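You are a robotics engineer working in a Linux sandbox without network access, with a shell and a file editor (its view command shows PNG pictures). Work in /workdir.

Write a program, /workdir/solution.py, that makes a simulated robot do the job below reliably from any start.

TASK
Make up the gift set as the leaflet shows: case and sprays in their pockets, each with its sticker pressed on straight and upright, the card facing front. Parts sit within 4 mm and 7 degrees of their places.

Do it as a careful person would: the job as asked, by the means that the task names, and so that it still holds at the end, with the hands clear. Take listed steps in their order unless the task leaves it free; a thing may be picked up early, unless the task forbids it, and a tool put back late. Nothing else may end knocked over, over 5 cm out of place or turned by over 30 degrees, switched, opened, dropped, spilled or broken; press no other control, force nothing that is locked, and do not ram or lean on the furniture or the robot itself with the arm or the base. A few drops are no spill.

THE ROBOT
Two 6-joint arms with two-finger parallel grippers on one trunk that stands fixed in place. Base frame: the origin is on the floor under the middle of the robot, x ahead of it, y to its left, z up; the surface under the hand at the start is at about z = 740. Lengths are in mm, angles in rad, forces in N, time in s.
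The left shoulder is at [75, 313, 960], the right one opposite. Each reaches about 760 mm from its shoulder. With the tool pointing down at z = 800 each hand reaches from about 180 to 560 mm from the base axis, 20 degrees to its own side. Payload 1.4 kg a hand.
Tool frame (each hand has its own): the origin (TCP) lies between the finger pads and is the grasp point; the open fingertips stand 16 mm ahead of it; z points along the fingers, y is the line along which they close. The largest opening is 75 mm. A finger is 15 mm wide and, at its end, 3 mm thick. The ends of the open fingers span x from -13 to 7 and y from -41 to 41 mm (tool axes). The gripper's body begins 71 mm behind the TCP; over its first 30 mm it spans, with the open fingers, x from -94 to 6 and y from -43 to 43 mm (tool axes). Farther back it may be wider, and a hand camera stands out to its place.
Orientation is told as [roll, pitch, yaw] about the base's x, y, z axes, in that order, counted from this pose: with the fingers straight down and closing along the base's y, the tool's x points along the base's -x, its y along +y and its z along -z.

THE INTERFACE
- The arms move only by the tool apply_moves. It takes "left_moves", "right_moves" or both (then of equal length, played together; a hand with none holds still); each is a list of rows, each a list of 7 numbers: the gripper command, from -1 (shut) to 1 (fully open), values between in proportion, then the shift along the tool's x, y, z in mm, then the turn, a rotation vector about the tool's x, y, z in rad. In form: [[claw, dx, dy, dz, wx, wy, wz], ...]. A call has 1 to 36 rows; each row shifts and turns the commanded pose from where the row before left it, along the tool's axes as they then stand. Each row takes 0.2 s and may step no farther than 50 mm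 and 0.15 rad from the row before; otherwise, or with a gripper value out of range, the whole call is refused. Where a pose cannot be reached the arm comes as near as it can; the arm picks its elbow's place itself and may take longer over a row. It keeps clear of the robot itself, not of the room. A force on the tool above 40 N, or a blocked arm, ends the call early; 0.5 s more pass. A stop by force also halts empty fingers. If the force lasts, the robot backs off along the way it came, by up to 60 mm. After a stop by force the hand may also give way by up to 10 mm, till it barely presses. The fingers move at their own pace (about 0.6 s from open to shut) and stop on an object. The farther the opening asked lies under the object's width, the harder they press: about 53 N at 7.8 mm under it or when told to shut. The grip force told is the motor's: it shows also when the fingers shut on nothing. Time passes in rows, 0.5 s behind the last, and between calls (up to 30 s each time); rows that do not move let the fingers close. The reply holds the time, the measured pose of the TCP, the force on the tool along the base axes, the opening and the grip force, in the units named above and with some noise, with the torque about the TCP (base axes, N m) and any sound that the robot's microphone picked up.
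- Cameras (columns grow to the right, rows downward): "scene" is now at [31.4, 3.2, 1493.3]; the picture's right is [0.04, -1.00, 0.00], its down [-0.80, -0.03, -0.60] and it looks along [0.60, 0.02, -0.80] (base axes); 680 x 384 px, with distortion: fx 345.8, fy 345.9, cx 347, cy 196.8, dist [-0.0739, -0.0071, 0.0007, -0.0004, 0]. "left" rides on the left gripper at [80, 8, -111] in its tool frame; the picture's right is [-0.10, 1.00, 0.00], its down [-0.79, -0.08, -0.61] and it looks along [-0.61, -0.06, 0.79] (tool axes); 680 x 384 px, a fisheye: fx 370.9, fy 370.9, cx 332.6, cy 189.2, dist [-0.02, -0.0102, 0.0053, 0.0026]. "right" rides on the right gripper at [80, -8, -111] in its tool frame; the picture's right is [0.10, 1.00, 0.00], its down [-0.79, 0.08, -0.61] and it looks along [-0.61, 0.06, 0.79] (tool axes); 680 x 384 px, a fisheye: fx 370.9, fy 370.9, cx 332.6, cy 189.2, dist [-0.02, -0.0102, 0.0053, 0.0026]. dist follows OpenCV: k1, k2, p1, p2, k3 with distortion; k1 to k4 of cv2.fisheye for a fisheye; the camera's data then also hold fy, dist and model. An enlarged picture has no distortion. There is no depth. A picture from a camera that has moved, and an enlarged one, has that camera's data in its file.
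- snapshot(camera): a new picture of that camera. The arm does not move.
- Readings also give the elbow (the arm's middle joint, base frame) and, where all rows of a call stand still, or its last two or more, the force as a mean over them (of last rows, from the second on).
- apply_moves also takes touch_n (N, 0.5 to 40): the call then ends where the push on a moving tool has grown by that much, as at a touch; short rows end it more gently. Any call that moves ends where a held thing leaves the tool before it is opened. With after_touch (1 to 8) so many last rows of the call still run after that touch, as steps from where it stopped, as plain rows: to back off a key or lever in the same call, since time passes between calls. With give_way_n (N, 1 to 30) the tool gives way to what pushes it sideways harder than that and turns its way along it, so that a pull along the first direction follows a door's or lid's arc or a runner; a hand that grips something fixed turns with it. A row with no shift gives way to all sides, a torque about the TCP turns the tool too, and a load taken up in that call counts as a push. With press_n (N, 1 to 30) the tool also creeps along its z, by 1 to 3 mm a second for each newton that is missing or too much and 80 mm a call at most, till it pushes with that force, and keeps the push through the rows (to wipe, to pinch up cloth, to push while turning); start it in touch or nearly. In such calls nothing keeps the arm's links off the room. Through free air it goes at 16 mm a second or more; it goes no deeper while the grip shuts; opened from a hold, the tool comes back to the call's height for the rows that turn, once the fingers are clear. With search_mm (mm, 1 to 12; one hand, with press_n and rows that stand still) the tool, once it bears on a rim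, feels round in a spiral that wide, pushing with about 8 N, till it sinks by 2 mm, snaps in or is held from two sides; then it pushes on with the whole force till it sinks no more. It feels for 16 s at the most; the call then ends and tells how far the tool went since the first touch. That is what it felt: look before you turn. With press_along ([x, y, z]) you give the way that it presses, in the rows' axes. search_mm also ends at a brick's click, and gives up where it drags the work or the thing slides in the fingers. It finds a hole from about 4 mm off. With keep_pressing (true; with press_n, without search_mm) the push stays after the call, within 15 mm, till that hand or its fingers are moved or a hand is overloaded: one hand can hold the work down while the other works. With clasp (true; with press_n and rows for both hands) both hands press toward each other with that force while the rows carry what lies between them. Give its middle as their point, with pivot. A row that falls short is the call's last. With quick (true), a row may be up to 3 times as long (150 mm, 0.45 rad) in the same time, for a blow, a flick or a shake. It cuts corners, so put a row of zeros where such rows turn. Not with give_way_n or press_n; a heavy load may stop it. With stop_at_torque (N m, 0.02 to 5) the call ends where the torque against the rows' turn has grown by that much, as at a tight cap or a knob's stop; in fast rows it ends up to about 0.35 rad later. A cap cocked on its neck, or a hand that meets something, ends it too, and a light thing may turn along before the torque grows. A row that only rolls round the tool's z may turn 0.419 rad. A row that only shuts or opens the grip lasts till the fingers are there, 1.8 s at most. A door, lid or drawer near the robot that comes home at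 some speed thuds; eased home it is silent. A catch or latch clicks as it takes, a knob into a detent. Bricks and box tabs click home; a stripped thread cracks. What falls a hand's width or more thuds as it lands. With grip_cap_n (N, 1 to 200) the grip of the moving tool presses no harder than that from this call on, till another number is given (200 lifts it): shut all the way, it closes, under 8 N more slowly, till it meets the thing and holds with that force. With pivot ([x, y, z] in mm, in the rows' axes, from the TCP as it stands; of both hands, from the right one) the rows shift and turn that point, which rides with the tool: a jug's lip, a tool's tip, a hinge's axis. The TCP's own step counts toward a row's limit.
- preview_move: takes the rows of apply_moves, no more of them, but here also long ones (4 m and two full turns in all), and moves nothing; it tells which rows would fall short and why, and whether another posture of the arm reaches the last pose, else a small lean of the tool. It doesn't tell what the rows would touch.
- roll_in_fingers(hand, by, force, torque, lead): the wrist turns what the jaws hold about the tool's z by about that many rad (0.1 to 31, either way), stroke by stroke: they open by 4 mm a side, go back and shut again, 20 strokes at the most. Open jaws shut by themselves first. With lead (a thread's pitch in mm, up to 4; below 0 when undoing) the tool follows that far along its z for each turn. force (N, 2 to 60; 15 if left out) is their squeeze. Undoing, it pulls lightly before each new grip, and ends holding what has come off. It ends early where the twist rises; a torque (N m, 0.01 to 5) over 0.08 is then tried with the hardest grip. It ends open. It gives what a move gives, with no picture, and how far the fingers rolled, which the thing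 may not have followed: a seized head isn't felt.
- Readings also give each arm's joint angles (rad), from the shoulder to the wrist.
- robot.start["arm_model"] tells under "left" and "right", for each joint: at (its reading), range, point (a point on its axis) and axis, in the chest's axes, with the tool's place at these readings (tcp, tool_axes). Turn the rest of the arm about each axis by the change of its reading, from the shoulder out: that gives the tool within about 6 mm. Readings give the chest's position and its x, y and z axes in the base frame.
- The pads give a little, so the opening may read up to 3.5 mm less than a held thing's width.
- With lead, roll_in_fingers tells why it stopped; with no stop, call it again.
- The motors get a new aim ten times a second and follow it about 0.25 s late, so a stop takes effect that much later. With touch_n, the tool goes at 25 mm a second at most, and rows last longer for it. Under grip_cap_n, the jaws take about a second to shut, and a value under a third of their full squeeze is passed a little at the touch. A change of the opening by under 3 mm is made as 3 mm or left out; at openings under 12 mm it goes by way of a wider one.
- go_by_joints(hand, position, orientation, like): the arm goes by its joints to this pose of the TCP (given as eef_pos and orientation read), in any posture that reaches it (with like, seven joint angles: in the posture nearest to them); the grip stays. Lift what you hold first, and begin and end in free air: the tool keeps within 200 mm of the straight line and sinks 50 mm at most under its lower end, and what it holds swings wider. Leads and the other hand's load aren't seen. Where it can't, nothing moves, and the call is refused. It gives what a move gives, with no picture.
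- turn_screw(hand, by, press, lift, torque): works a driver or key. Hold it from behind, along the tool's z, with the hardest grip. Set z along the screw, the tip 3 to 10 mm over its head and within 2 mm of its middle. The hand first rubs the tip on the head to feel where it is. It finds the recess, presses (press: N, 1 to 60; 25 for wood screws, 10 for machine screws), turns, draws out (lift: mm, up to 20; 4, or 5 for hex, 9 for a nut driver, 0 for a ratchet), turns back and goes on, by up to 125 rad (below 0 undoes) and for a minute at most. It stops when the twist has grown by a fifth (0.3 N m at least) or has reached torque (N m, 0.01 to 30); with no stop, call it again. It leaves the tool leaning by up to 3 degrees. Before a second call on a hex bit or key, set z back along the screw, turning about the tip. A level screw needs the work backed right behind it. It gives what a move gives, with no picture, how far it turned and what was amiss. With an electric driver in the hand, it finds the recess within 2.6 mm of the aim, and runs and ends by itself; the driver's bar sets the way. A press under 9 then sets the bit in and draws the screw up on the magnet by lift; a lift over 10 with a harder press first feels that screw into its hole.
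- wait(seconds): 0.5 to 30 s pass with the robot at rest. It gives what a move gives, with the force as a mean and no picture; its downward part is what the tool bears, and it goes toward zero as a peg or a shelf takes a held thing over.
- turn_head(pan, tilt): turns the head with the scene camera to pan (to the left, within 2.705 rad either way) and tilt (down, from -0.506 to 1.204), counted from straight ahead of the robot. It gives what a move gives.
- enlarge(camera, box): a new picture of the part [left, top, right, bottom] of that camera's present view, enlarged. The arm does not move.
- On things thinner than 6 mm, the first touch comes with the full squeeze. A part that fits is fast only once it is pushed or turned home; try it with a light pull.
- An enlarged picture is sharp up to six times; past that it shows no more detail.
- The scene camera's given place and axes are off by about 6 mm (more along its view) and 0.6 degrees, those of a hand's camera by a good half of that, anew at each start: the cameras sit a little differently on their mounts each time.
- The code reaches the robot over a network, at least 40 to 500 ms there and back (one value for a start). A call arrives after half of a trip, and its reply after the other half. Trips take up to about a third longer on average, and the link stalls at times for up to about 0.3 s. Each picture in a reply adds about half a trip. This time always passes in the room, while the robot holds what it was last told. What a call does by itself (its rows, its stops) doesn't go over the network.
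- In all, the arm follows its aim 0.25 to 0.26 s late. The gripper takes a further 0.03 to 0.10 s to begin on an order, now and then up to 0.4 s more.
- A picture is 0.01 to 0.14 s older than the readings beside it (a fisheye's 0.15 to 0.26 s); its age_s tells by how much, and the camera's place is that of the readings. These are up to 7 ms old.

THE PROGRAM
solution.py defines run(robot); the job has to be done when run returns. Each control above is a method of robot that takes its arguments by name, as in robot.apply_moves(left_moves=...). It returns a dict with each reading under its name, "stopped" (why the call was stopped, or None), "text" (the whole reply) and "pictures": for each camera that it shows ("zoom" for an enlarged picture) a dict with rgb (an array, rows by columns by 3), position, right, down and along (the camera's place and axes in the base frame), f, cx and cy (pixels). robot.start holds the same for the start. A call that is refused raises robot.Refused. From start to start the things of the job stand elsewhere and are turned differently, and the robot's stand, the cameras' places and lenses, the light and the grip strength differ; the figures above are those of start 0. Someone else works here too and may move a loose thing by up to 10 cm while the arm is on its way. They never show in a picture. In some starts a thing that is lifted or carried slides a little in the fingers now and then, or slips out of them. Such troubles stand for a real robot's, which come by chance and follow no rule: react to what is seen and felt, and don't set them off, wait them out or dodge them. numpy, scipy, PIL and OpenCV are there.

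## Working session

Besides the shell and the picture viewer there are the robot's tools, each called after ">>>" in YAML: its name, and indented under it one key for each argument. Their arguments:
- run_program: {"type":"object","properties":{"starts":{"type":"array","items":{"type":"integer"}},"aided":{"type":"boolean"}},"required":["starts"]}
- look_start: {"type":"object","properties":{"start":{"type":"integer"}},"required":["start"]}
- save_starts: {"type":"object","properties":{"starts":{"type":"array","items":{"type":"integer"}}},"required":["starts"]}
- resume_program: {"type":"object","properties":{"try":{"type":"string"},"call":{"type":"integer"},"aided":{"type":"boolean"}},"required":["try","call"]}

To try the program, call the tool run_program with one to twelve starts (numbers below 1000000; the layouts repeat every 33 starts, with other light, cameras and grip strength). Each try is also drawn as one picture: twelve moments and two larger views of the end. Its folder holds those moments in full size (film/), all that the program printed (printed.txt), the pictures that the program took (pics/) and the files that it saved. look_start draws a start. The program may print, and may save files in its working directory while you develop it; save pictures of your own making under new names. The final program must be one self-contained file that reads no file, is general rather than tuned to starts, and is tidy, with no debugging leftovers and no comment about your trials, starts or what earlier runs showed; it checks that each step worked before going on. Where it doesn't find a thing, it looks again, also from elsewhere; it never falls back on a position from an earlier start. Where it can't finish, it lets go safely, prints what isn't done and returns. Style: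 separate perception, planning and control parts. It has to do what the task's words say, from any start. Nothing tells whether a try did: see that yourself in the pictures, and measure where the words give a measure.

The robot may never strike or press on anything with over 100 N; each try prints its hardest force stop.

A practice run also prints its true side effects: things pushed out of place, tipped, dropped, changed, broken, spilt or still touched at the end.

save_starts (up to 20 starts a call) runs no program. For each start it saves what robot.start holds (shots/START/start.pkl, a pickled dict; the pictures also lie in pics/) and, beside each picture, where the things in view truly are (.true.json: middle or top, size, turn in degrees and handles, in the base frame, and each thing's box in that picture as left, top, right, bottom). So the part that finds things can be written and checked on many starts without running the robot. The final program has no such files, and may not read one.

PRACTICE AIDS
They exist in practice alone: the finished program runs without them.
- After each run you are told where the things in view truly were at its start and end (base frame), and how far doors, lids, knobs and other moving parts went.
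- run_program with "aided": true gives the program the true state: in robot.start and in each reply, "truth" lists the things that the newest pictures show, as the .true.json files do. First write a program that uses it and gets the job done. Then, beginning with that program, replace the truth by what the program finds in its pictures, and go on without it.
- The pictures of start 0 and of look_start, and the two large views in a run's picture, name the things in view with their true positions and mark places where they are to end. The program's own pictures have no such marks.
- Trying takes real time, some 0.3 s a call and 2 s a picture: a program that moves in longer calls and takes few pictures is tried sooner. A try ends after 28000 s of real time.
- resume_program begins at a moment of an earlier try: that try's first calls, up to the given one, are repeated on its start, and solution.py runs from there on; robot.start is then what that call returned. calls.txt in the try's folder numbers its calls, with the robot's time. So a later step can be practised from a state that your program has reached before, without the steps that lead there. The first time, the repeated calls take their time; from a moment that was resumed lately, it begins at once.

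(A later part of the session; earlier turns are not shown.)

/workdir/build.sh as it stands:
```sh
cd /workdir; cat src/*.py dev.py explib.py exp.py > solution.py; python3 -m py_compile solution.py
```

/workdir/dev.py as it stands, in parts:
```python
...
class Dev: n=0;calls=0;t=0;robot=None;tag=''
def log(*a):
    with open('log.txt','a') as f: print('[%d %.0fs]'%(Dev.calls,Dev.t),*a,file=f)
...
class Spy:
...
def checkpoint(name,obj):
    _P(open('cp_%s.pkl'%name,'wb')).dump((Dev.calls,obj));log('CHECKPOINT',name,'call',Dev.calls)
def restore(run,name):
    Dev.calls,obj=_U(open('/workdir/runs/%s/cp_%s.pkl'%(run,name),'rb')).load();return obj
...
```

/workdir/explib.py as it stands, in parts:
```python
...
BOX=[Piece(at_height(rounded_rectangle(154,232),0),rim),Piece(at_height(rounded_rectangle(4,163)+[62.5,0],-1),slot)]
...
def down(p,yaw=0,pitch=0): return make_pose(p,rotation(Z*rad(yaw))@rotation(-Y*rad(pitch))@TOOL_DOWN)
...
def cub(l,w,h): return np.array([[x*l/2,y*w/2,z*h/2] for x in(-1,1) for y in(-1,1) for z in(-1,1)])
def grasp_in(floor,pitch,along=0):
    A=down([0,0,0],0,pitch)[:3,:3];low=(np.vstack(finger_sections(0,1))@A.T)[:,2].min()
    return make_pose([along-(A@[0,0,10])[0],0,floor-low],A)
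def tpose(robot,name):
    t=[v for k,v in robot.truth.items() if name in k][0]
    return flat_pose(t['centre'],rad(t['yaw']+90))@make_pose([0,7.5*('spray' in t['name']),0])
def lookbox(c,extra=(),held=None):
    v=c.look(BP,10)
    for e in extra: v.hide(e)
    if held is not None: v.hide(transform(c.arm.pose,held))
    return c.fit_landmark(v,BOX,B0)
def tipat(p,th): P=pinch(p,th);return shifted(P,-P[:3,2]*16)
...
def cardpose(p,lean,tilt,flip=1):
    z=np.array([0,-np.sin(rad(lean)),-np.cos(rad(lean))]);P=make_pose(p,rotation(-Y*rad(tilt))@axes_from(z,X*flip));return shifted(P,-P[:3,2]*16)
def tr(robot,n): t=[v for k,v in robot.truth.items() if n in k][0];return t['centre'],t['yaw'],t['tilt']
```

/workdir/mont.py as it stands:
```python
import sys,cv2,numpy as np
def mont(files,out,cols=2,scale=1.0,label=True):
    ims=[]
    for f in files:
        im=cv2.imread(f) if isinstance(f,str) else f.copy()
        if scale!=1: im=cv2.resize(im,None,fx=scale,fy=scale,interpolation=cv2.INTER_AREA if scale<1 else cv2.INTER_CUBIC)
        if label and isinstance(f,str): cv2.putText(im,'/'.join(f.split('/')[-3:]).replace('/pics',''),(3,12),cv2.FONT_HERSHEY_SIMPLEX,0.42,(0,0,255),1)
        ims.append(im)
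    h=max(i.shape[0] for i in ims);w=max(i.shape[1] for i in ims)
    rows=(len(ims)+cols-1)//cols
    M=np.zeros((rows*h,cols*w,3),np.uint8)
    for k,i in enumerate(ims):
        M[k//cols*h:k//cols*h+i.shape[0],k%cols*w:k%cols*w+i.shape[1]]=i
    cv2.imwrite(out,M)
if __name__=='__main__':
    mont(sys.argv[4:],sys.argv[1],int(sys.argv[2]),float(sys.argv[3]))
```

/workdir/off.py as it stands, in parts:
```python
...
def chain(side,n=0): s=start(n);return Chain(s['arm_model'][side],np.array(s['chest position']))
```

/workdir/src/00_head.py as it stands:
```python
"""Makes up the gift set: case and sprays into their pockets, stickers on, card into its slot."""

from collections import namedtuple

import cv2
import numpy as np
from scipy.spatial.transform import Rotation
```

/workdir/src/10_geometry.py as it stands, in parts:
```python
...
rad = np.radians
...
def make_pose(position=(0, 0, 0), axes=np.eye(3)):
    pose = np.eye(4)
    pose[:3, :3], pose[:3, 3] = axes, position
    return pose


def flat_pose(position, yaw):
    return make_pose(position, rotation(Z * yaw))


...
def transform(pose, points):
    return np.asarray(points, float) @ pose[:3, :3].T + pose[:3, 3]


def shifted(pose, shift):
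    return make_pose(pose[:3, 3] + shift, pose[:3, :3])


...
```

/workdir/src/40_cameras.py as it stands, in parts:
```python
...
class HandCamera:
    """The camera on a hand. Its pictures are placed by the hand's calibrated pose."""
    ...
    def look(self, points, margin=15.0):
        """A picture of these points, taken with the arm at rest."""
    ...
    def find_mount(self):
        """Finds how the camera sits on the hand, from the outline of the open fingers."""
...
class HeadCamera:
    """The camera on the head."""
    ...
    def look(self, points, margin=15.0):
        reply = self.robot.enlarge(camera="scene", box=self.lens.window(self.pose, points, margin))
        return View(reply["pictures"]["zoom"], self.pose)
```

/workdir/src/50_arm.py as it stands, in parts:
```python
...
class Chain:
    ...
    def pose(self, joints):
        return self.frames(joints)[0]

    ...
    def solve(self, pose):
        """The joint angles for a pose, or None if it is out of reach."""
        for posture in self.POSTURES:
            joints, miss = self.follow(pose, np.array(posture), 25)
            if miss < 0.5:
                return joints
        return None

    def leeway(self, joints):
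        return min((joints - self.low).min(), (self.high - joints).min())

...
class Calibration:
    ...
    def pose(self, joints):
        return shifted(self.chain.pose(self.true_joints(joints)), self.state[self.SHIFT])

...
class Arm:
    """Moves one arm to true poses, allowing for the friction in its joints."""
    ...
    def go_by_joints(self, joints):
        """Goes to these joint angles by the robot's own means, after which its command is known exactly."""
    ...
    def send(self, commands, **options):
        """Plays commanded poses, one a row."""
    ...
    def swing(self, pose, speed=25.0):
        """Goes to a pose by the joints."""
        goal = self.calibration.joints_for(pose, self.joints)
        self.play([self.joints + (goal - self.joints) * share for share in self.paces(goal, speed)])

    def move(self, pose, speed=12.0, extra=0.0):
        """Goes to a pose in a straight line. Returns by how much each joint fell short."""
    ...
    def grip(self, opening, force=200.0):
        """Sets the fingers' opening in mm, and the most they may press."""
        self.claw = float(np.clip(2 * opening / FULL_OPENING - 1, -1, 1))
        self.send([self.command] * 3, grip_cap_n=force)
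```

>>> resume_program:
  try: "018_start13"
  call: 99
  aided: true

```text
start 13: the program ran to its end; ended at 185 s after 24 calls; force stops 0; side effects: gift card is still touched; picture: runs/022_start13/film.png
truly, at the start (base frame, mm): yellow mask case middle [490.0, 192.0, 759.0], turned -88.0 degrees; pink pocket spray middle [499.0, 347.0, 765.0], turned -95.0 degrees; blue pocket spray middle [496.0, 269.0, 765.0], turned -86.0 degrees; navy sticker middle [556.0, -260.0, 814.0], turned -90.0 degrees; green sticker middle [543.0, -320.0, 814.0], turned -90.0 degrees; orange sticker middle [543.0, -200.0, 814.0], turned -90.0 degrees; yellow greeting card middle [628.0, 290.0, 811.0], turned -90.0 degrees; pen pot middle [-15.0, 630.0, 799.0], turned 180.0 degrees; sticker peel block middle [572.0, -260.0, 781.0], turned -90.0 degrees
truly, at the end (base frame, mm): yellow mask case middle [487.0, 4.0, 774.0], turned -90.0 degrees; pink pocket spray middle [487.0, 79.0, 777.0], turned -90.0 degrees; blue pocket spray middle [487.0, -86.0, 777.0], turned -90.0 degrees; navy sticker middle [556.0, -260.0, 814.0], turned -90.0 degrees; green sticker middle [543.0, -320.0, 814.0], turned -90.0 degrees; orange sticker middle [543.0, -200.0, 814.0], turned -90.0 degrees; yellow greeting card middle [612.0, 292.0, 855.0], turned -90.0 degrees; gift box middle [500.0, 5.0, 760.0], turned -90.0 degrees; gift set board middle [545.0, 5.0, 753.0], turned -90.0 degrees; sticker peel block middle [572.0, -260.0, 781.0], turned -90.0 degrees; gift set leaflet middle [815.0, -66.0, 873.0], turned -93.0 degrees
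```

```bash
cd /workdir && grep -v view runs/022_start13/log.txt; cat runs/022_start13/moves.txt
```

```text
[107 166s] ([627.0, 290.0, 811.0], -90.0, 3) [632.84 289.42 864.12] [8.1 2.7 1. ] 33.8 el 0.84
[107 166s] CHECKPOINT atcard call 107
[110 171s] ([629.0, 289.0, 811.0], -90.0, 1) [628.64 288.91 862.96] [-6.4 -0.2  0.9] 3.4 el 0.83
[112 173s] ([627.0, 289.0, 811.0], -90.0, 3) [624.66 288.5  863.02] [-9.1 -1.  -2.3] 2.7 el 0.82
[114 175s] ([626.0, 289.0, 812.0], -90.0, 5) [622.23 288.47 864.51] [ 0.5 -0.2 -3.4] 2.7 el 0.82
[116 176s] ([629.0, 290.0, 822.0], -90.0, 1) [629.08 289.23 875.19] [-6.  -0.5 -0.9] 3.6 el 0.78
[118 178s] ([629.0, 290.0, 822.0], -90.0, 1) [628.96 289.5  875.11] [ 0.6 -0.1  0.3] 3.2 el 0.79
[120 180s] ([653.0, 291.0, 849.0], -89.0, 20) [634.66 290.13 899.08] [-2.6 -0.5 -2.5] 0.2 el 0.70
[123 185s] ([612.0, 292.0, 855.0], -90.0, 19) [593.12 289.71 906.7 ] [7.4 0.1 0.7] 0.2 el 1.08
[123 185s] CHECKPOINT card call 123
103 l run to [629.5 299.2 907.2] len 72.3 err [-0.3 -0.2  0.1] [ 0.4 -0.3 -0. ]deg F [-11.2  -0.8  -1.7] gap 33.8
104 l run to [629.5 299.2 877.2] len 30.1 err [-1.5  1.2 -2.6] [-0.1  0.3  0.2]deg F [-11.3  -1.9  -0.7] gap 33.8
105 l settle to [629.5 299.2 877.2] len 3.2 err [-1.1 -0.6 -0.8] [-0.   0.2 -0. ]deg F [8.1 2.7 1. ] gap 33.8
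111 l run to [629.5 299.2 882.2] len 8.6 err [-8.9 -1.4 -6.8] [-0.4  2.4  0.3]deg F [-9.1 -1.  -2.3] gap 2.7
122 l run to [590.  299.2 921.7] len 41.3 err [-1.3 -0.3 -2.6] [0.1 0.3 0. ]deg F [7.4 0.1 0.7] gap 0.2
```

```bash
cd /workdir && cat > exp.py <<'E'
def run(robot):
    robot=Spy(robot);L,R,CL,CR,H,done=restore('022_start13','atcard')
    def obs(): CR.look([[600,290,830]],110);log(tr(robot,'card'),transform(L.pose,[0,0,16]),L.force,L.gap,'el %.2f'%L.joints[2])
    lean=35;tau=20
    def cp(h,phi): return cardpose([630-115*np.sin(rad(phi)),290,750+h+115*np.cos(rad(phi))],lean,tau)
    L.grip(0,10);obs()
    z0=L.pose[2,3]
    L.move(cp(2,-5),4);obs()
    for k in range(14):
        if L.pose[2,3]-z0>=20: break
        dx=np.clip(.5*(cp(0,-2)[0,3]-L.pose[0,3]),-2,3)
        L.send([shifted(L.command,[dx,0,2.5])]);obs()
    L.grip(0);L.move(cp(50,18),5);obs()
    checkpoint('card',(L,R,CL,CR,H,done))
E
sh build.sh
```

```text
(no output)
```

>>> resume_program:
  try: "022_start13"
  call: 107
  aided: true

```text
start 13: the program ran to its end; ended at 197 s after 35 calls; force stops 0; side effects: gift card is still touched; picture: runs/023_start13/film.png
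truly, at the start (base frame, mm): yellow mask case middle [490.0, 192.0, 759.0], turned -88.0 degrees; pink pocket spray middle [499.0, 347.0, 765.0], turned -95.0 degrees; blue pocket spray middle [496.0, 269.0, 765.0], turned -86.0 degrees; navy sticker middle [556.0, -260.0, 814.0], turned -90.0 degrees; green sticker middle [543.0, -320.0, 814.0], turned -90.0 degrees; orange sticker middle [543.0, -200.0, 814.0], turned -90.0 degrees; yellow greeting card middle [628.0, 290.0, 811.0], turned -90.0 degrees; pen pot middle [-15.0, 630.0, 799.0], turned 180.0 degrees; sticker peel block middle [572.0, -260.0, 781.0], turned -90.0 degrees
truly, at the end (base frame, mm): yellow mask case middle [487.0, 4.0, 774.0], turned -90.0 degrees; pink pocket spray middle [487.0, 79.0, 777.0], turned -90.0 degrees; blue pocket spray middle [487.0, -86.0, 777.0], turned -90.0 degrees; navy sticker middle [556.0, -260.0, 814.0], turned -90.0 degrees; green sticker middle [543.0, -320.0, 814.0], turned -90.0 degrees; orange sticker middle [543.0, -200.0, 814.0], turned -90.0 degrees; yellow greeting card middle [612.0, 291.0, 855.0], turned -90.0 degrees; gift box middle [500.0, 5.0, 760.0], turned -90.0 degrees; gift set board middle [545.0, 5.0, 753.0], turned -90.0 degrees; sticker peel block middle [572.0, -260.0, 781.0], turned -90.0 degrees; gift set leaflet middle [815.0, -66.0, 873.0], turned -93.0 degrees
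```

```bash
cd /workdir && grep -v view runs/023_start13/log.txt; cat runs/023_start13/moves.txt
```

```text
[109 170s] ([629.0, 290.0, 811.0], -90.0, 1) [629.47 289.03 862.84] [-7.1  0.1  1.2] 3.6 el 0.83
[111 172s] ([626.0, 289.0, 811.0], -90.0, 4) [623.05 288.36 863.07] [-16.   -2.   -0.6] 2.4 el 0.74
[113 174s] ([629.0, 289.0, 811.0], -90.0, 1) [629.17 288.86 863.43] [-10.4  -1.4  -0.6] 3.1 el 0.69
[115 175s] ([630.0, 289.0, 811.0], -90.0, 0) [631.3  288.65 864.31] [-9.7 -0.7  0.2] 3.2 el 0.64
[117 177s] ([631.0, 289.0, 812.0], -90.0, 0) [632.37 288.76 864.42] [-15.1  -2.5  -0.8] 3.2 el 0.59
[119 178s] ([631.0, 290.0, 815.0], -90.0, 0) [632.84 288.78 867.55] [-12.1  -0.7  -2.4] 3.2 el 0.57
[121 179s] ([631.0, 290.0, 816.0], -90.0, 0) [633.48 288.85 869.54] [-10.6  -1.6  -1.8] 3.2 el 0.54
[123 180s] ([631.0, 290.0, 820.0], -90.0, 0) [633.54 288.9  873.61] [-11.6  -0.6  -2.8] 3.2 el 0.51
[125 182s] ([631.0, 290.0, 823.0], -90.0, 1) [633.89 288.94 876.2 ] [-8.7 -2.  -0.6] 3.2 el 0.49
[127 183s] ([631.0, 290.0, 823.0], -90.0, 1) [633.89 288.94 876.5 ] [-10.   -1.   -1.9] 3.2 el 0.49
[129 185s] ([655.0, 290.0, 822.0], -89.0, 17) [641.47 289.76 877.9 ] [12.   1.3  0.9] 0.2 el 0.45
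[131 186s] ([652.0, 290.0, 821.0], -89.0, 17) [637.86 289.37 874.21] [11.5  1.4  0.4] 0.2 el 0.52
[133 188s] ([651.0, 289.0, 825.0], -89.0, 17) [636.6  289.24 877.85] [10.1  2.2  0.9] 0.2 el 0.54
[135 189s] ([650.0, 289.0, 827.0], -89.0, 17) [634.9  289.05 880.28] [10.   1.3  0.5] 0.2 el 0.56
[137 190s] ([650.0, 289.0, 828.0], -89.0, 17) [634.51 289.01 880.59] [-2.6 -1.2 -2.8] 0.2 el 0.57
[139 192s] ([652.0, 289.0, 835.0], -89.0, 18) [636.11 289.18 887.24] [-2.  -0.7 -2.3] 0.2 el 0.54
[142 196s] ([612.0, 291.0, 855.0], -90.0, 19) [593.79 289.87 907.58] [6.7 1.3 1. ] 0.2 el 1.07
[142 196s] CHECKPOINT card call 142
110 l run to [635.5 299.2 878.9] len 11.0 err [-16.1  -1.6  -3.3] [-0.6  4.4  0.7]deg F [-16.   -2.   -0.6] gap 2.4
141 l run to [590.  299.2 921.7] len 47.1 err [-0.6 -0.2 -1.7] [0.2 0.4 0. ]deg F [6.7 1.3 1. ] gap 0.2
```

```bash
cd /workdir
cat > exp.py <<'E'
def run(robot):
    robot=Spy(robot);L,R=Arm(robot,'left'),Arm(robot,'right');CL,CR=HandCamera(robot,L),HandCamera(robot,R)
    for a,c in((L,CL),(R,CR)):
        a.go_by_joints(a.chain.solve(down([250,430*a.sign,900])));a.grip(75);c.find_mount()
    H=HeadCamera(robot)
    H.look([[350,-480,750],[700,-480,750],[350,520,750],[700,520,750]],0)
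    s=tr(robot,'navy')[0][1]+260
    global B0,BP
    B0=make_pose([500,5+s,772]);BP=transform(B0,BOX[0].corners)
    H.look(BP,25);H.look([[400,120+s,750],[600,460+s,750]],10);H.look([[520,-350+s,814],[600,-170+s,814]],20);H.look([[630,210+s,750],[630,370+s,872]],20)
    for p,y,t in(([400,60+s,900],-20,5),([440,40+s,870],0,25)):
        L.swing(down(p,y,t));lookbox(CL)
    for n,h,pt,al,op in(('case',22,22,0,75),('blue',34,33,-15,56),('pink',34,15,-15,56)):
        P=tpose(robot,n);best=None
        for fl in(0,180):
            G=P@flat_pose([0,0,0],rad(fl))@grasp_in(-h/2+14,pt if fl==0 else 10,al*(1 if fl==0 else -1))@make_pose([20,0,-85])
            q=L.chain.solve(G)
            if q is not None and L.chain.leeway(q)>.05: break
        else: log('no hover',n);continue
        L.swing(shifted(L.pose,[0,0,20]));L.swing(G);Dev.tag=n;CL.look(transform(P,cub(115,56,h)),15)
    L.swing(shifted(L.pose,[0,0,30]));Dev.tag='card'
    L.swing(down([480,290+s,900],0,45));CL.look([[630,210+s,750],[630,370+s,872]],20)
    L.swing(down([250,430,900]));Dev.tag=''
    for p,y,t in(([400,-50+s,900],20,5),([440,-30+s,870],0,25)):
        R.swing(down(p,y,t));lookbox(CR)
    Dev.tag='stickers'
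    R.swing(down([480,-260+s,900],0,15));CR.look([[520,-340+s,814],[600,-180+s,814]],10)
    R.swing(tipat([470,-260+s,850],25));CR.look([[520,-340+s,814],[600,-180+s,814]],10)
    R.swing(tipat([490,-260+s,820],25));CR.look([[520,-290+s,814],[600,-230+s,814]],10)
    checkpoint('end',(L,R,CL,CR,H))
E
sh build.sh
```

```text
(no output)
```

>>> run_program:
  starts: [0,1,2,3,5,6,9,10,14,16,18,19]
  aided: true

```text
start 0: the program ran to its end; ended at 46 s after 43 calls; force stops 0; side effects: none; picture: runs/024_start0/film.png
truly, at the start (base frame, mm): yellow mask case middle [494.0, 172.0, 759.0], turned 89.0 degrees; pink pocket spray middle [499.0, 347.0, 765.0], turned -95.0 degrees; blue pocket spray middle [476.0, 260.0, 765.0], turned 73.0 degrees; navy sticker middle [556.0, -260.0, 814.0], turned -90.0 degrees; green sticker middle [543.0, -320.0, 814.0], turned -90.0 degrees; orange sticker middle [543.0, -200.0, 814.0], turned -90.0 degrees; yellow greeting card middle [627.0, 290.0, 811.0], turned -90.0 degrees; pen pot middle [-15.0, 630.0, 799.0], turned 180.0 degrees; sticker peel block middle [572.0, -260.0, 781.0], turned -90.0 degrees
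truly, at the end (base frame, mm): yellow mask case middle [494.0, 172.0, 759.0], turned 89.0 degrees; pink pocket spray middle [499.0, 347.0, 765.0], turned -95.0 degrees; blue pocket spray middle [476.0, 260.0, 765.0], turned 73.0 degrees; navy sticker middle [556.0, -260.0, 814.0], turned -90.0 degrees; green sticker middle [543.0, -320.0, 814.0], turned -90.0 degrees; orange sticker middle [543.0, -200.0, 814.0], turned -90.0 degrees; yellow greeting card middle [627.0, 290.0, 811.0], turned -90.0 degrees; sticker peel block middle [572.0, -260.0, 781.0], turned -90.0 degrees; gift box middle [500.0, 5.0, 760.0], turned -90.0 degrees; gift set board middle [545.0, 5.0, 753.0], turned -90.0 degrees; pen pot middle [-15.0, 630.0, 799.0], turned 180.0 degrees; gift set leaflet middle [815.0, 2.0, 873.0], turned -89.0 degrees

start 1: the program ran to its end; ended at 55 s after 42 calls; force stops 0; side effects: none; picture: runs/024_start1/film.png
truly, at the start (base frame, mm): yellow mask case middle [490.0, 142.0, 759.0], turned -88.0 degrees; pink pocket spray middle [480.0, 334.0, 765.0], turned 9.0 degrees; blue pocket spray middle [496.0, 219.0, 765.0], turned -86.0 degrees; navy sticker middle [556.0, -310.0, 814.0], turned -90.0 degrees; green sticker middle [543.0, -370.0, 814.0], turned -90.0 degrees; orange sticker middle [543.0, -250.0, 814.0], turned -90.0 degrees; yellow greeting card middle [628.0, 240.0, 811.0], turned -90.0 degrees; gift box middle [500.0, -45.0, 760.0], turned -90.0 degrees; sticker peel block middle [572.0, -310.0, 781.0], turned -90.0 degrees; gift set board middle [545.0, -45.0, 753.0], turned -90.0 degrees
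truly, at the end (base frame, mm): yellow mask case middle [490.0, 142.0, 759.0], turned -88.0 degrees; pink pocket spray middle [480.0, 334.0, 765.0], turned 9.0 degrees; blue pocket spray middle [496.0, 219.0, 765.0], turned -86.0 degrees; navy sticker middle [556.0, -310.0, 814.0], turned -90.0 degrees; green sticker middle [543.0, -370.0, 814.0], turned -90.0 degrees; orange sticker middle [543.0, -250.0, 814.0], turned -90.0 degrees; yellow greeting card middle [628.0, 240.0, 811.0], turned -90.0 degrees; sticker peel block middle [572.0, -310.0, 781.0], turned -90.0 degrees; gift box middle [500.0, -45.0, 760.0], turned -90.0 degrees; gift set board middle [545.0, -45.0, 753.0], turned -90.0 degrees; gift set leaflet middle [807.0, -84.0, 873.0], turned -89.0 degrees

start 2: the program ran to its end; ended at 49 s after 43 calls; force stops 0; side effects: none; picture: runs/024_start2/film.png
truly, at the start (base frame, mm): yellow mask case middle [490.0, 242.0, 759.0], turned -88.0 degrees; pink pocket spray middle [517.0, 426.0, 765.0], turned -17.0 degrees; blue pocket spray middle [496.0, 319.0, 765.0], turned -86.0 degrees; navy sticker middle [556.0, -210.0, 814.0], turned -90.0 degrees; green sticker middle [543.0, -270.0, 814.0], turned -90.0 degrees; orange sticker middle [543.0, -150.0, 814.0], turned -90.0 degrees; yellow greeting card middle [628.0, 340.0, 811.0], turned -90.0 degrees; pen pot middle [-15.0, 680.0, 799.0], turned 180.0 degrees; sticker peel block middle [572.0, -210.0, 781.0], turned -90.0 degrees
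truly, at the end (base frame, mm): yellow mask case middle [490.0, 242.0, 759.0], turned -88.0 degrees; pink pocket spray middle [517.0, 426.0, 765.0], turned -17.0 degrees; blue pocket spray middle [496.0, 319.0, 765.0], turned -86.0 degrees; navy sticker middle [556.0, -210.0, 814.0], turned -90.0 degrees; green sticker middle [543.0, -270.0, 814.0], turned -90.0 degrees; orange sticker middle [543.0, -150.0, 814.0], turned -90.0 degrees; yellow greeting card middle [628.0, 340.0, 811.0], turned -90.0 degrees; sticker peel block middle [572.0, -210.0, 781.0], turned -90.0 degrees; gift box middle [500.0, 55.0, 760.0], turned -90.0 degrees; gift set board middle [545.0, 55.0, 753.0], turned -90.0 degrees; pen pot middle [-15.0, 680.0, 799.0], turned 180.0 degrees; gift set leaflet middle [813.0, -4.0, 873.0], turned -91.0 degrees

start 3: the program ran to its end; ended at 45 s after 41 calls; force stops 0; side effects: none; picture: runs/024_start3/film.png
truly, at the start (base frame, mm): yellow mask case middle [490.0, 192.0, 759.0], turned -88.0 degrees; pink pocket spray middle [499.0, 347.0, 765.0], turned -95.0 degrees; blue pocket spray middle [496.0, 269.0, 765.0], turned -86.0 degrees; navy sticker middle [556.0, -260.0, 814.0], turned -90.0 degrees; green sticker middle [543.0, -320.0, 814.0], turned -90.0 degrees; orange sticker middle [543.0, -200.0, 814.0], turned -90.0 degrees; yellow greeting card middle [628.0, 290.0, 811.0], turned -90.0 degrees; sticker peel block middle [572.0, -260.0, 781.0], turned -90.0 degrees; gift box middle [500.0, 5.0, 760.0], turned -90.0 degrees; gift set board middle [545.0, 5.0, 753.0], turned -90.0 degrees
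truly, at the end (base frame, mm): yellow mask case middle [490.0, 192.0, 759.0], turned -88.0 degrees; pink pocket spray middle [499.0, 347.0, 765.0], turned -95.0 degrees; blue pocket spray middle [496.0, 269.0, 765.0], turned -86.0 degrees; navy sticker middle [556.0, -260.0, 814.0], turned -90.0 degrees; green sticker middle [543.0, -320.0, 814.0], turned -90.0 degrees; orange sticker middle [543.0, -200.0, 814.0], turned -90.0 degrees; yellow greeting card middle [628.0, 290.0, 811.0], turned -90.0 degrees; sticker peel block middle [572.0, -260.0, 781.0], turned -90.0 degrees; gift box middle [500.0, 5.0, 760.0], turned -90.0 degrees; gift set board middle [545.0, 5.0, 753.0], turned -90.0 degrees; pen pot middle [-15.0, 630.0, 799.0], turned 180.0 degrees

start 5: the program ran to its end; ended at 60 s after 43 calls; force stops 0; side effects: none; picture: runs/024_start5/film.png
truly, at the start (base frame, mm): yellow mask case middle [490.0, 142.0, 759.0], turned -88.0 degrees; pink pocket spray middle [503.0, 337.0, 765.0], turned 28.0 degrees; blue pocket spray middle [496.0, 219.0, 765.0], turned -86.0 degrees; navy sticker middle [556.0, -310.0, 814.0], turned -90.0 degrees; green sticker middle [543.0, -370.0, 814.0], turned -90.0 degrees; orange sticker middle [543.0, -250.0, 814.0], turned -90.0 degrees; yellow greeting card middle [628.0, 240.0, 811.0], turned -90.0 degrees; pen pot middle [-15.0, 580.0, 799.0], turned 180.0 degrees; sticker peel block middle [572.0, -310.0, 781.0], turned -90.0 degrees
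truly, at the end (base frame, mm): yellow mask case middle [490.0, 142.0, 759.0], turned -88.0 degrees; pink pocket spray middle [503.0, 337.0, 765.0], turned 28.0 degrees; blue pocket spray middle [496.0, 219.0, 765.0], turned -86.0 degrees; navy sticker middle [556.0, -310.0, 814.0], turned -90.0 degrees; green sticker middle [543.0, -370.0, 814.0], turned -90.0 degrees; orange sticker middle [543.0, -250.0, 814.0], turned -90.0 degrees; yellow greeting card middle [628.0, 240.0, 811.0], turned -90.0 degrees; sticker peel block middle [572.0, -310.0, 781.0], turned -90.0 degrees; gift box middle [500.0, -45.0, 760.0], turned -90.0 degrees; gift set board middle [545.0, -45.0, 753.0], turned -90.0 degrees; pen pot middle [-15.0, 580.0, 799.0], turned 180.0 degrees; gift set leaflet middle [811.0, -62.0, 873.0], turned -89.0 degrees

start 6: the program ran to its end; ended at 53 s after 42 calls; force stops 0; side effects: none; picture: runs/024_start6/film.png
truly, at the start (base frame, mm): yellow mask case middle [490.0, 142.0, 759.0], turned -88.0 degrees; pink pocket spray middle [499.0, 297.0, 765.0], turned -95.0 degrees; blue pocket spray middle [496.0, 219.0, 765.0], turned -86.0 degrees; navy sticker middle [556.0, -310.0, 814.0], turned -90.0 degrees; green sticker middle [543.0, -370.0, 814.0], turned -90.0 degrees; orange sticker middle [543.0, -250.0, 814.0], turned -90.0 degrees; yellow greeting card middle [627.0, 240.0, 811.0], turned -90.0 degrees; gift box middle [500.0, -45.0, 760.0], turned -90.0 degrees; sticker peel block middle [572.0, -310.0, 781.0], turned -90.0 degrees; gift set board middle [545.0, -45.0, 753.0], turned -90.0 degrees
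truly, at the end (base frame, mm): yellow mask case middle [490.0, 142.0, 759.0], turned -88.0 degrees; pink pocket spray middle [499.0, 297.0, 765.0], turned -95.0 degrees; blue pocket spray middle [496.0, 219.0, 765.0], turned -86.0 degrees; navy sticker middle [556.0, -310.0, 814.0], turned -90.0 degrees; green sticker middle [543.0, -370.0, 814.0], turned -90.0 degrees; orange sticker middle [543.0, -250.0, 814.0], turned -90.0 degrees; yellow greeting card middle [627.0, 240.0, 811.0], turned -90.0 degrees; sticker peel block middle [572.0, -310.0, 781.0], turned -90.0 degrees; gift box middle [500.0, -45.0, 760.0], turned -90.0 degrees; gift set board middle [545.0, -45.0, 753.0], turned -90.0 degrees; gift set leaflet middle [827.0, -71.0, 873.0], turned -88.0 degrees

start 9: the program ran to its end; ended at 51 s after 41 calls; force stops 0; side effects: none; picture: runs/024_start9/film.png
truly, at the start (base frame, mm): yellow mask case middle [490.0, 192.0, 759.0], turned -88.0 degrees; pink pocket spray middle [499.0, 347.0, 765.0], turned -95.0 degrees; blue pocket spray middle [496.0, 269.0, 765.0], turned -86.0 degrees; navy sticker middle [556.0, -260.0, 814.0], turned -90.0 degrees; green sticker middle [543.0, -320.0, 814.0], turned -90.0 degrees; orange sticker middle [543.0, -200.0, 814.0], turned -90.0 degrees; yellow greeting card middle [628.0, 290.0, 811.0], turned -90.0 degrees; pen pot middle [-15.0, 630.0, 799.0], turned 180.0 degrees; sticker peel block middle [572.0, -260.0, 781.0], turned -90.0 degrees
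truly, at the end (base frame, mm): yellow mask case middle [490.0, 192.0, 759.0], turned -88.0 degrees; pink pocket spray middle [499.0, 347.0, 765.0], turned -95.0 degrees; blue pocket spray middle [496.0, 269.0, 765.0], turned -86.0 degrees; navy sticker middle [556.0, -260.0, 814.0], turned -90.0 degrees; green sticker middle [543.0, -320.0, 814.0], turned -90.0 degrees; orange sticker middle [543.0, -200.0, 814.0], turned -90.0 degrees; yellow greeting card middle [628.0, 290.0, 811.0], turned -90.0 degrees; sticker peel block middle [572.0, -260.0, 781.0], turned -90.0 degrees; gift box middle [500.0, 5.0, 760.0], turned -90.0 degrees; gift set board middle [545.0, 5.0, 753.0], turned -90.0 degrees; pen pot middle [-15.0, 630.0, 799.0], turned 180.0 degrees

start 10: the program ran to its end; ended at 49 s after 43 calls; force stops 0; side effects: none; picture: runs/024_start10/film.png
truly, at the start (base frame, mm): yellow mask case middle [490.0, 242.0, 759.0], turned -88.0 degrees; pink pocket spray middle [470.0, 401.0, 765.0], turned 97.0 degrees; blue pocket spray middle [496.0, 319.0, 765.0], turned -86.0 degrees; navy sticker middle [556.0, -210.0, 814.0], turned -90.0 degrees; green sticker middle [543.0, -270.0, 814.0], turned -90.0 degrees; orange sticker middle [543.0, -150.0, 814.0], turned -90.0 degrees; yellow greeting card middle [628.0, 340.0, 811.0], turned -90.0 degrees; pen pot middle [-15.0, 680.0, 799.0], turned 180.0 degrees; sticker peel block middle [572.0, -210.0, 781.0], turned -90.0 degrees
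truly, at the end (base frame, mm): yellow mask case middle [490.0, 242.0, 759.0], turned -88.0 degrees; pink pocket spray middle [470.0, 401.0, 765.0], turned 97.0 degrees; blue pocket spray middle [496.0, 319.0, 765.0], turned -86.0 degrees; navy sticker middle [556.0, -210.0, 814.0], turned -90.0 degrees; green sticker middle [543.0, -270.0, 814.0], turned -90.0 degrees; orange sticker middle [543.0, -150.0, 814.0], turned -90.0 degrees; yellow greeting card middle [628.0, 340.0, 811.0], turned -90.0 degrees; sticker peel block middle [572.0, -210.0, 781.0], turned -90.0 degrees; gift box middle [500.0, 55.0, 760.0], turned -90.0 degrees; gift set board middle [545.0, 55.0, 753.0], turned -90.0 degrees; pen pot middle [-15.0, 680.0, 799.0], turned 180.0 degrees; gift set leaflet middle [811.0, 48.0, 873.0], turned -88.0 degrees

start 14: the program ran to its end; ended at 59 s after 43 calls; force stops 0; side effects: none; picture: runs/024_start14/film.png
truly, at the start (base frame, mm): yellow mask case middle [490.0, 242.0, 759.0], turned -88.0 degrees; pink pocket spray middle [514.0, 420.0, 765.0], turned 20.0 degrees; blue pocket spray middle [496.0, 319.0, 765.0], turned -86.0 degrees; navy sticker middle [556.0, -210.0, 814.0], turned -90.0 degrees; green sticker middle [543.0, -270.0, 814.0], turned -90.0 degrees; orange sticker middle [543.0, -150.0, 814.0], turned -90.0 degrees; yellow greeting card middle [628.0, 340.0, 811.0], turned -90.0 degrees; pen pot middle [-15.0, 680.0, 799.0], turned 180.0 degrees; sticker peel block middle [572.0, -210.0, 781.0], turned -90.0 degrees
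truly, at the end (base frame, mm): yellow mask case middle [490.0, 242.0, 759.0], turned -88.0 degrees; pink pocket spray middle [514.0, 420.0, 765.0], turned 20.0 degrees; blue pocket spray middle [496.0, 319.0, 765.0], turned -86.0 degrees; navy sticker middle [556.0, -210.0, 814.0], turned -90.0 degrees; green sticker middle [543.0, -270.0, 814.0], turned -90.0 degrees; orange sticker middle [543.0, -150.0, 814.0], turned -90.0 degrees; yellow greeting card middle [628.0, 340.0, 811.0], turned -90.0 degrees; sticker peel block middle [572.0, -210.0, 781.0], turned -90.0 degrees; gift box middle [500.0, 55.0, 760.0], turned -90.0 degrees; gift set board middle [545.0, 55.0, 753.0], turned -90.0 degrees; gift set leaflet middle [816.0, -6.0, 873.0], turned -87.0 degrees; pen pot middle [-15.0, 680.0, 799.0], turned 180.0 degrees

start 16: the program ran to its end; ended at 64 s after 42 calls; force stops 0; side effects: none; picture: runs/024_start16/film.png
truly, at the start (base frame, mm): yellow mask case middle [490.0, 142.0, 759.0], turned -88.0 degrees; pink pocket spray middle [499.0, 297.0, 765.0], turned -95.0 degrees; blue pocket spray middle [496.0, 219.0, 765.0], turned -86.0 degrees; navy sticker middle [556.0, -310.0, 814.0], turned -90.0 degrees; green sticker middle [543.0, -370.0, 814.0], turned -90.0 degrees; orange sticker middle [543.0, -250.0, 814.0], turned -90.0 degrees; yellow greeting card middle [628.0, 240.0, 811.0], turned -90.0 degrees; pen pot middle [-15.0, 580.0, 799.0], turned 180.0 degrees; sticker peel block middle [572.0, -310.0, 781.0], turned -90.0 degrees
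truly, at the end (base frame, mm): yellow mask case middle [490.0, 142.0, 759.0], turned -88.0 degrees; pink pocket spray middle [499.0, 297.0, 765.0], turned -95.0 degrees; blue pocket spray middle [496.0, 219.0, 765.0], turned -86.0 degrees; navy sticker middle [556.0, -310.0, 814.0], turned -90.0 degrees; green sticker middle [543.0, -370.0, 814.0], turned -90.0 degrees; orange sticker middle [543.0, -250.0, 814.0], turned -90.0 degrees; yellow greeting card middle [628.0, 240.0, 811.0], turned -90.0 degrees; sticker peel block middle [572.0, -310.0, 781.0], turned -90.0 degrees; gift box middle [500.0, -45.0, 760.0], turned -90.0 degrees; gift set board middle [545.0, -45.0, 753.0], turned -90.0 degrees; pen pot middle [-15.0, 580.0, 799.0], turned 180.0 degrees; gift set leaflet middle [809.0, -15.0, 873.0], turned -90.0 degrees

start 18: the program ran to its end; ended at 70 s after 41 calls; force stops 0; side effects: none; picture: runs/024_start18/film.png
truly, at the start (base frame, mm): yellow mask case middle [490.0, 192.0, 759.0], turned -88.0 degrees; pink pocket spray middle [515.0, 381.0, 765.0], turned 15.0 degrees; blue pocket spray middle [496.0, 269.0, 765.0], turned -86.0 degrees; navy sticker middle [556.0, -260.0, 814.0], turned -90.0 degrees; green sticker middle [543.0, -320.0, 814.0], turned -90.0 degrees; orange sticker middle [543.0, -200.0, 814.0], turned -90.0 degrees; yellow greeting card middle [628.0, 290.0, 811.0], turned -90.0 degrees; pen pot middle [-15.0, 630.0, 799.0], turned 180.0 degrees; sticker peel block middle [572.0, -260.0, 781.0], turned -90.0 degrees
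truly, at the end (base frame, mm): yellow mask case middle [490.0, 192.0, 759.0], turned -88.0 degrees; pink pocket spray middle [515.0, 381.0, 765.0], turned 15.0 degrees; blue pocket spray middle [496.0, 269.0, 765.0], turned -86.0 degrees; navy sticker middle [556.0, -260.0, 814.0], turned -90.0 degrees; green sticker middle [543.0, -320.0, 814.0], turned -90.0 degrees; orange sticker middle [543.0, -200.0, 814.0], turned -90.0 degrees; yellow greeting card middle [628.0, 290.0, 811.0], turned -90.0 degrees; sticker peel block middle [572.0, -260.0, 781.0], turned -90.0 degrees; gift box middle [500.0, 5.0, 760.0], turned -90.0 degrees; gift set board middle [545.0, 5.0, 753.0], turned -90.0 degrees; pen pot middle [-15.0, 630.0, 799.0], turned 180.0 degrees; gift set leaflet middle [825.0, -60.0, 873.0], turned -92.0 degrees

start 19: the program ran to its end; ended at 58 s after 42 calls; force stops 0; side effects: none; picture: runs/024_start19/film.png
truly, at the start (base frame, mm): yellow mask case middle [490.0, 242.0, 759.0], turned -88.0 degrees; pink pocket spray middle [506.0, 426.0, 765.0], turned 33.0 degrees; blue pocket spray middle [496.0, 319.0, 765.0], turned -86.0 degrees; navy sticker middle [556.0, -210.0, 814.0], turned -90.0 degrees; green sticker middle [543.0, -270.0, 814.0], turned -90.0 degrees; orange sticker middle [543.0, -150.0, 814.0], turned -90.0 degrees; yellow greeting card middle [628.0, 340.0, 811.0], turned -90.0 degrees; pen pot middle [-15.0, 680.0, 799.0], turned 180.0 degrees; sticker peel block middle [572.0, -210.0, 781.0], turned -90.0 degrees
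truly, at the end (base frame, mm): yellow mask case middle [490.0, 242.0, 759.0], turned -88.0 degrees; pink pocket spray middle [506.0, 426.0, 765.0], turned 33.0 degrees; blue pocket spray middle [496.0, 319.0, 765.0], turned -86.0 degrees; navy sticker middle [556.0, -210.0, 814.0], turned -90.0 degrees; green sticker middle [543.0, -270.0, 814.0], turned -90.0 degrees; orange sticker middle [543.0, -150.0, 814.0], turned -90.0 degrees; yellow greeting card middle [628.0, 340.0, 811.0], turned -90.0 degrees; sticker peel block middle [572.0, -210.0, 781.0], turned -90.0 degrees; gift box middle [500.0, 55.0, 760.0], turned -90.0 degrees; gift set board middle [545.0, 55.0, 753.0], turned -90.0 degrees; pen pot middle [-15.0, 680.0, 799.0], turned 180.0 degrees; gift set leaflet middle [821.0, 35.0, 873.0], turned -92.0 degrees
```

```bash
cd /workdir; cat runs/024_start0/log.txt | cut -c1-150; python3 showf.py 024_start0 5 .55 v3-18
```

```text
[3 2s] view 1 find_mount 
[3 2s]  fit 1 find_mount v [1] sup 0.94 seen 0.33 d [ 2.9  0.3 -0.6] [ 0.2  0.2 -0.1]deg -> [ 2.9  0.3 -0.6] rpy[ 0.2  0.2 -0.1]
[6 5s] view 2 find_mount 
[6 5s]  fit 2 find_mount v [2] sup 0.99 seen 0.33 d [1.7 1.6 1.4] [-0.1  0.1 -0.2]deg -> [1.7 1.6 1.4] rpy[-0.1  0.1 -0.2]
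[10 7s] view 3 run 
[11 7s] view 4 run 
[12 7s] view 5 run 
[13 7s] view 6 run 
[14 7s] view 7 run 
[16 13s] view 8 lookbox 
[16 13s]  fit 3 fit_landmark v [8] sup 0.99 seen 0.85 d [-3.7  0.1 -4.9] [ 0.   2.2 -1.7]deg -> [496.3   5.1 767.1] rpy[ 0.   2.2 -1.7]
[18 15s] view 9 lookbox 
[18 15s]  fit 4 fit_landmark v [9] sup 0.89 seen 0.94 d [ 0.1  2.9 -0.2] [0.1 0.1 0.4]deg -> [500.1   7.9 771.8] rpy[0.1 0.1 0.4]
[21 18s] view 10 run case
[24 21s] view 11 run blue
[27 23s] view 12 run pink
[30 26s] view 13 run card
[33 34s] view 14 lookbox 
[33 34s]  fit 5 fit_landmark v [14] sup 0.99 seen 0.84 d [ 2.6  0.6 -1.6] [ 0.5  0.7 -0.9]deg -> [502.6   5.6 770.4] rpy[ 0.5  0.7 -0.9]
[35 36s] view 15 lookbox 
[35 36s]  fit 6 fit_landmark v [15] sup 0.89 seen 0.94 d [ 0.3 -1.5  1.7] [ 0.3 -0.4 -0.8]deg -> [500.3   3.5 773.7] rpy[ 0.3 -0.4 -0.8]
[37 40s] view 16 run stickers
[40 44s] view 17 run stickers
[43 46s] view 18 run stickers
[43 46s] CHECKPOINT end call 43
```

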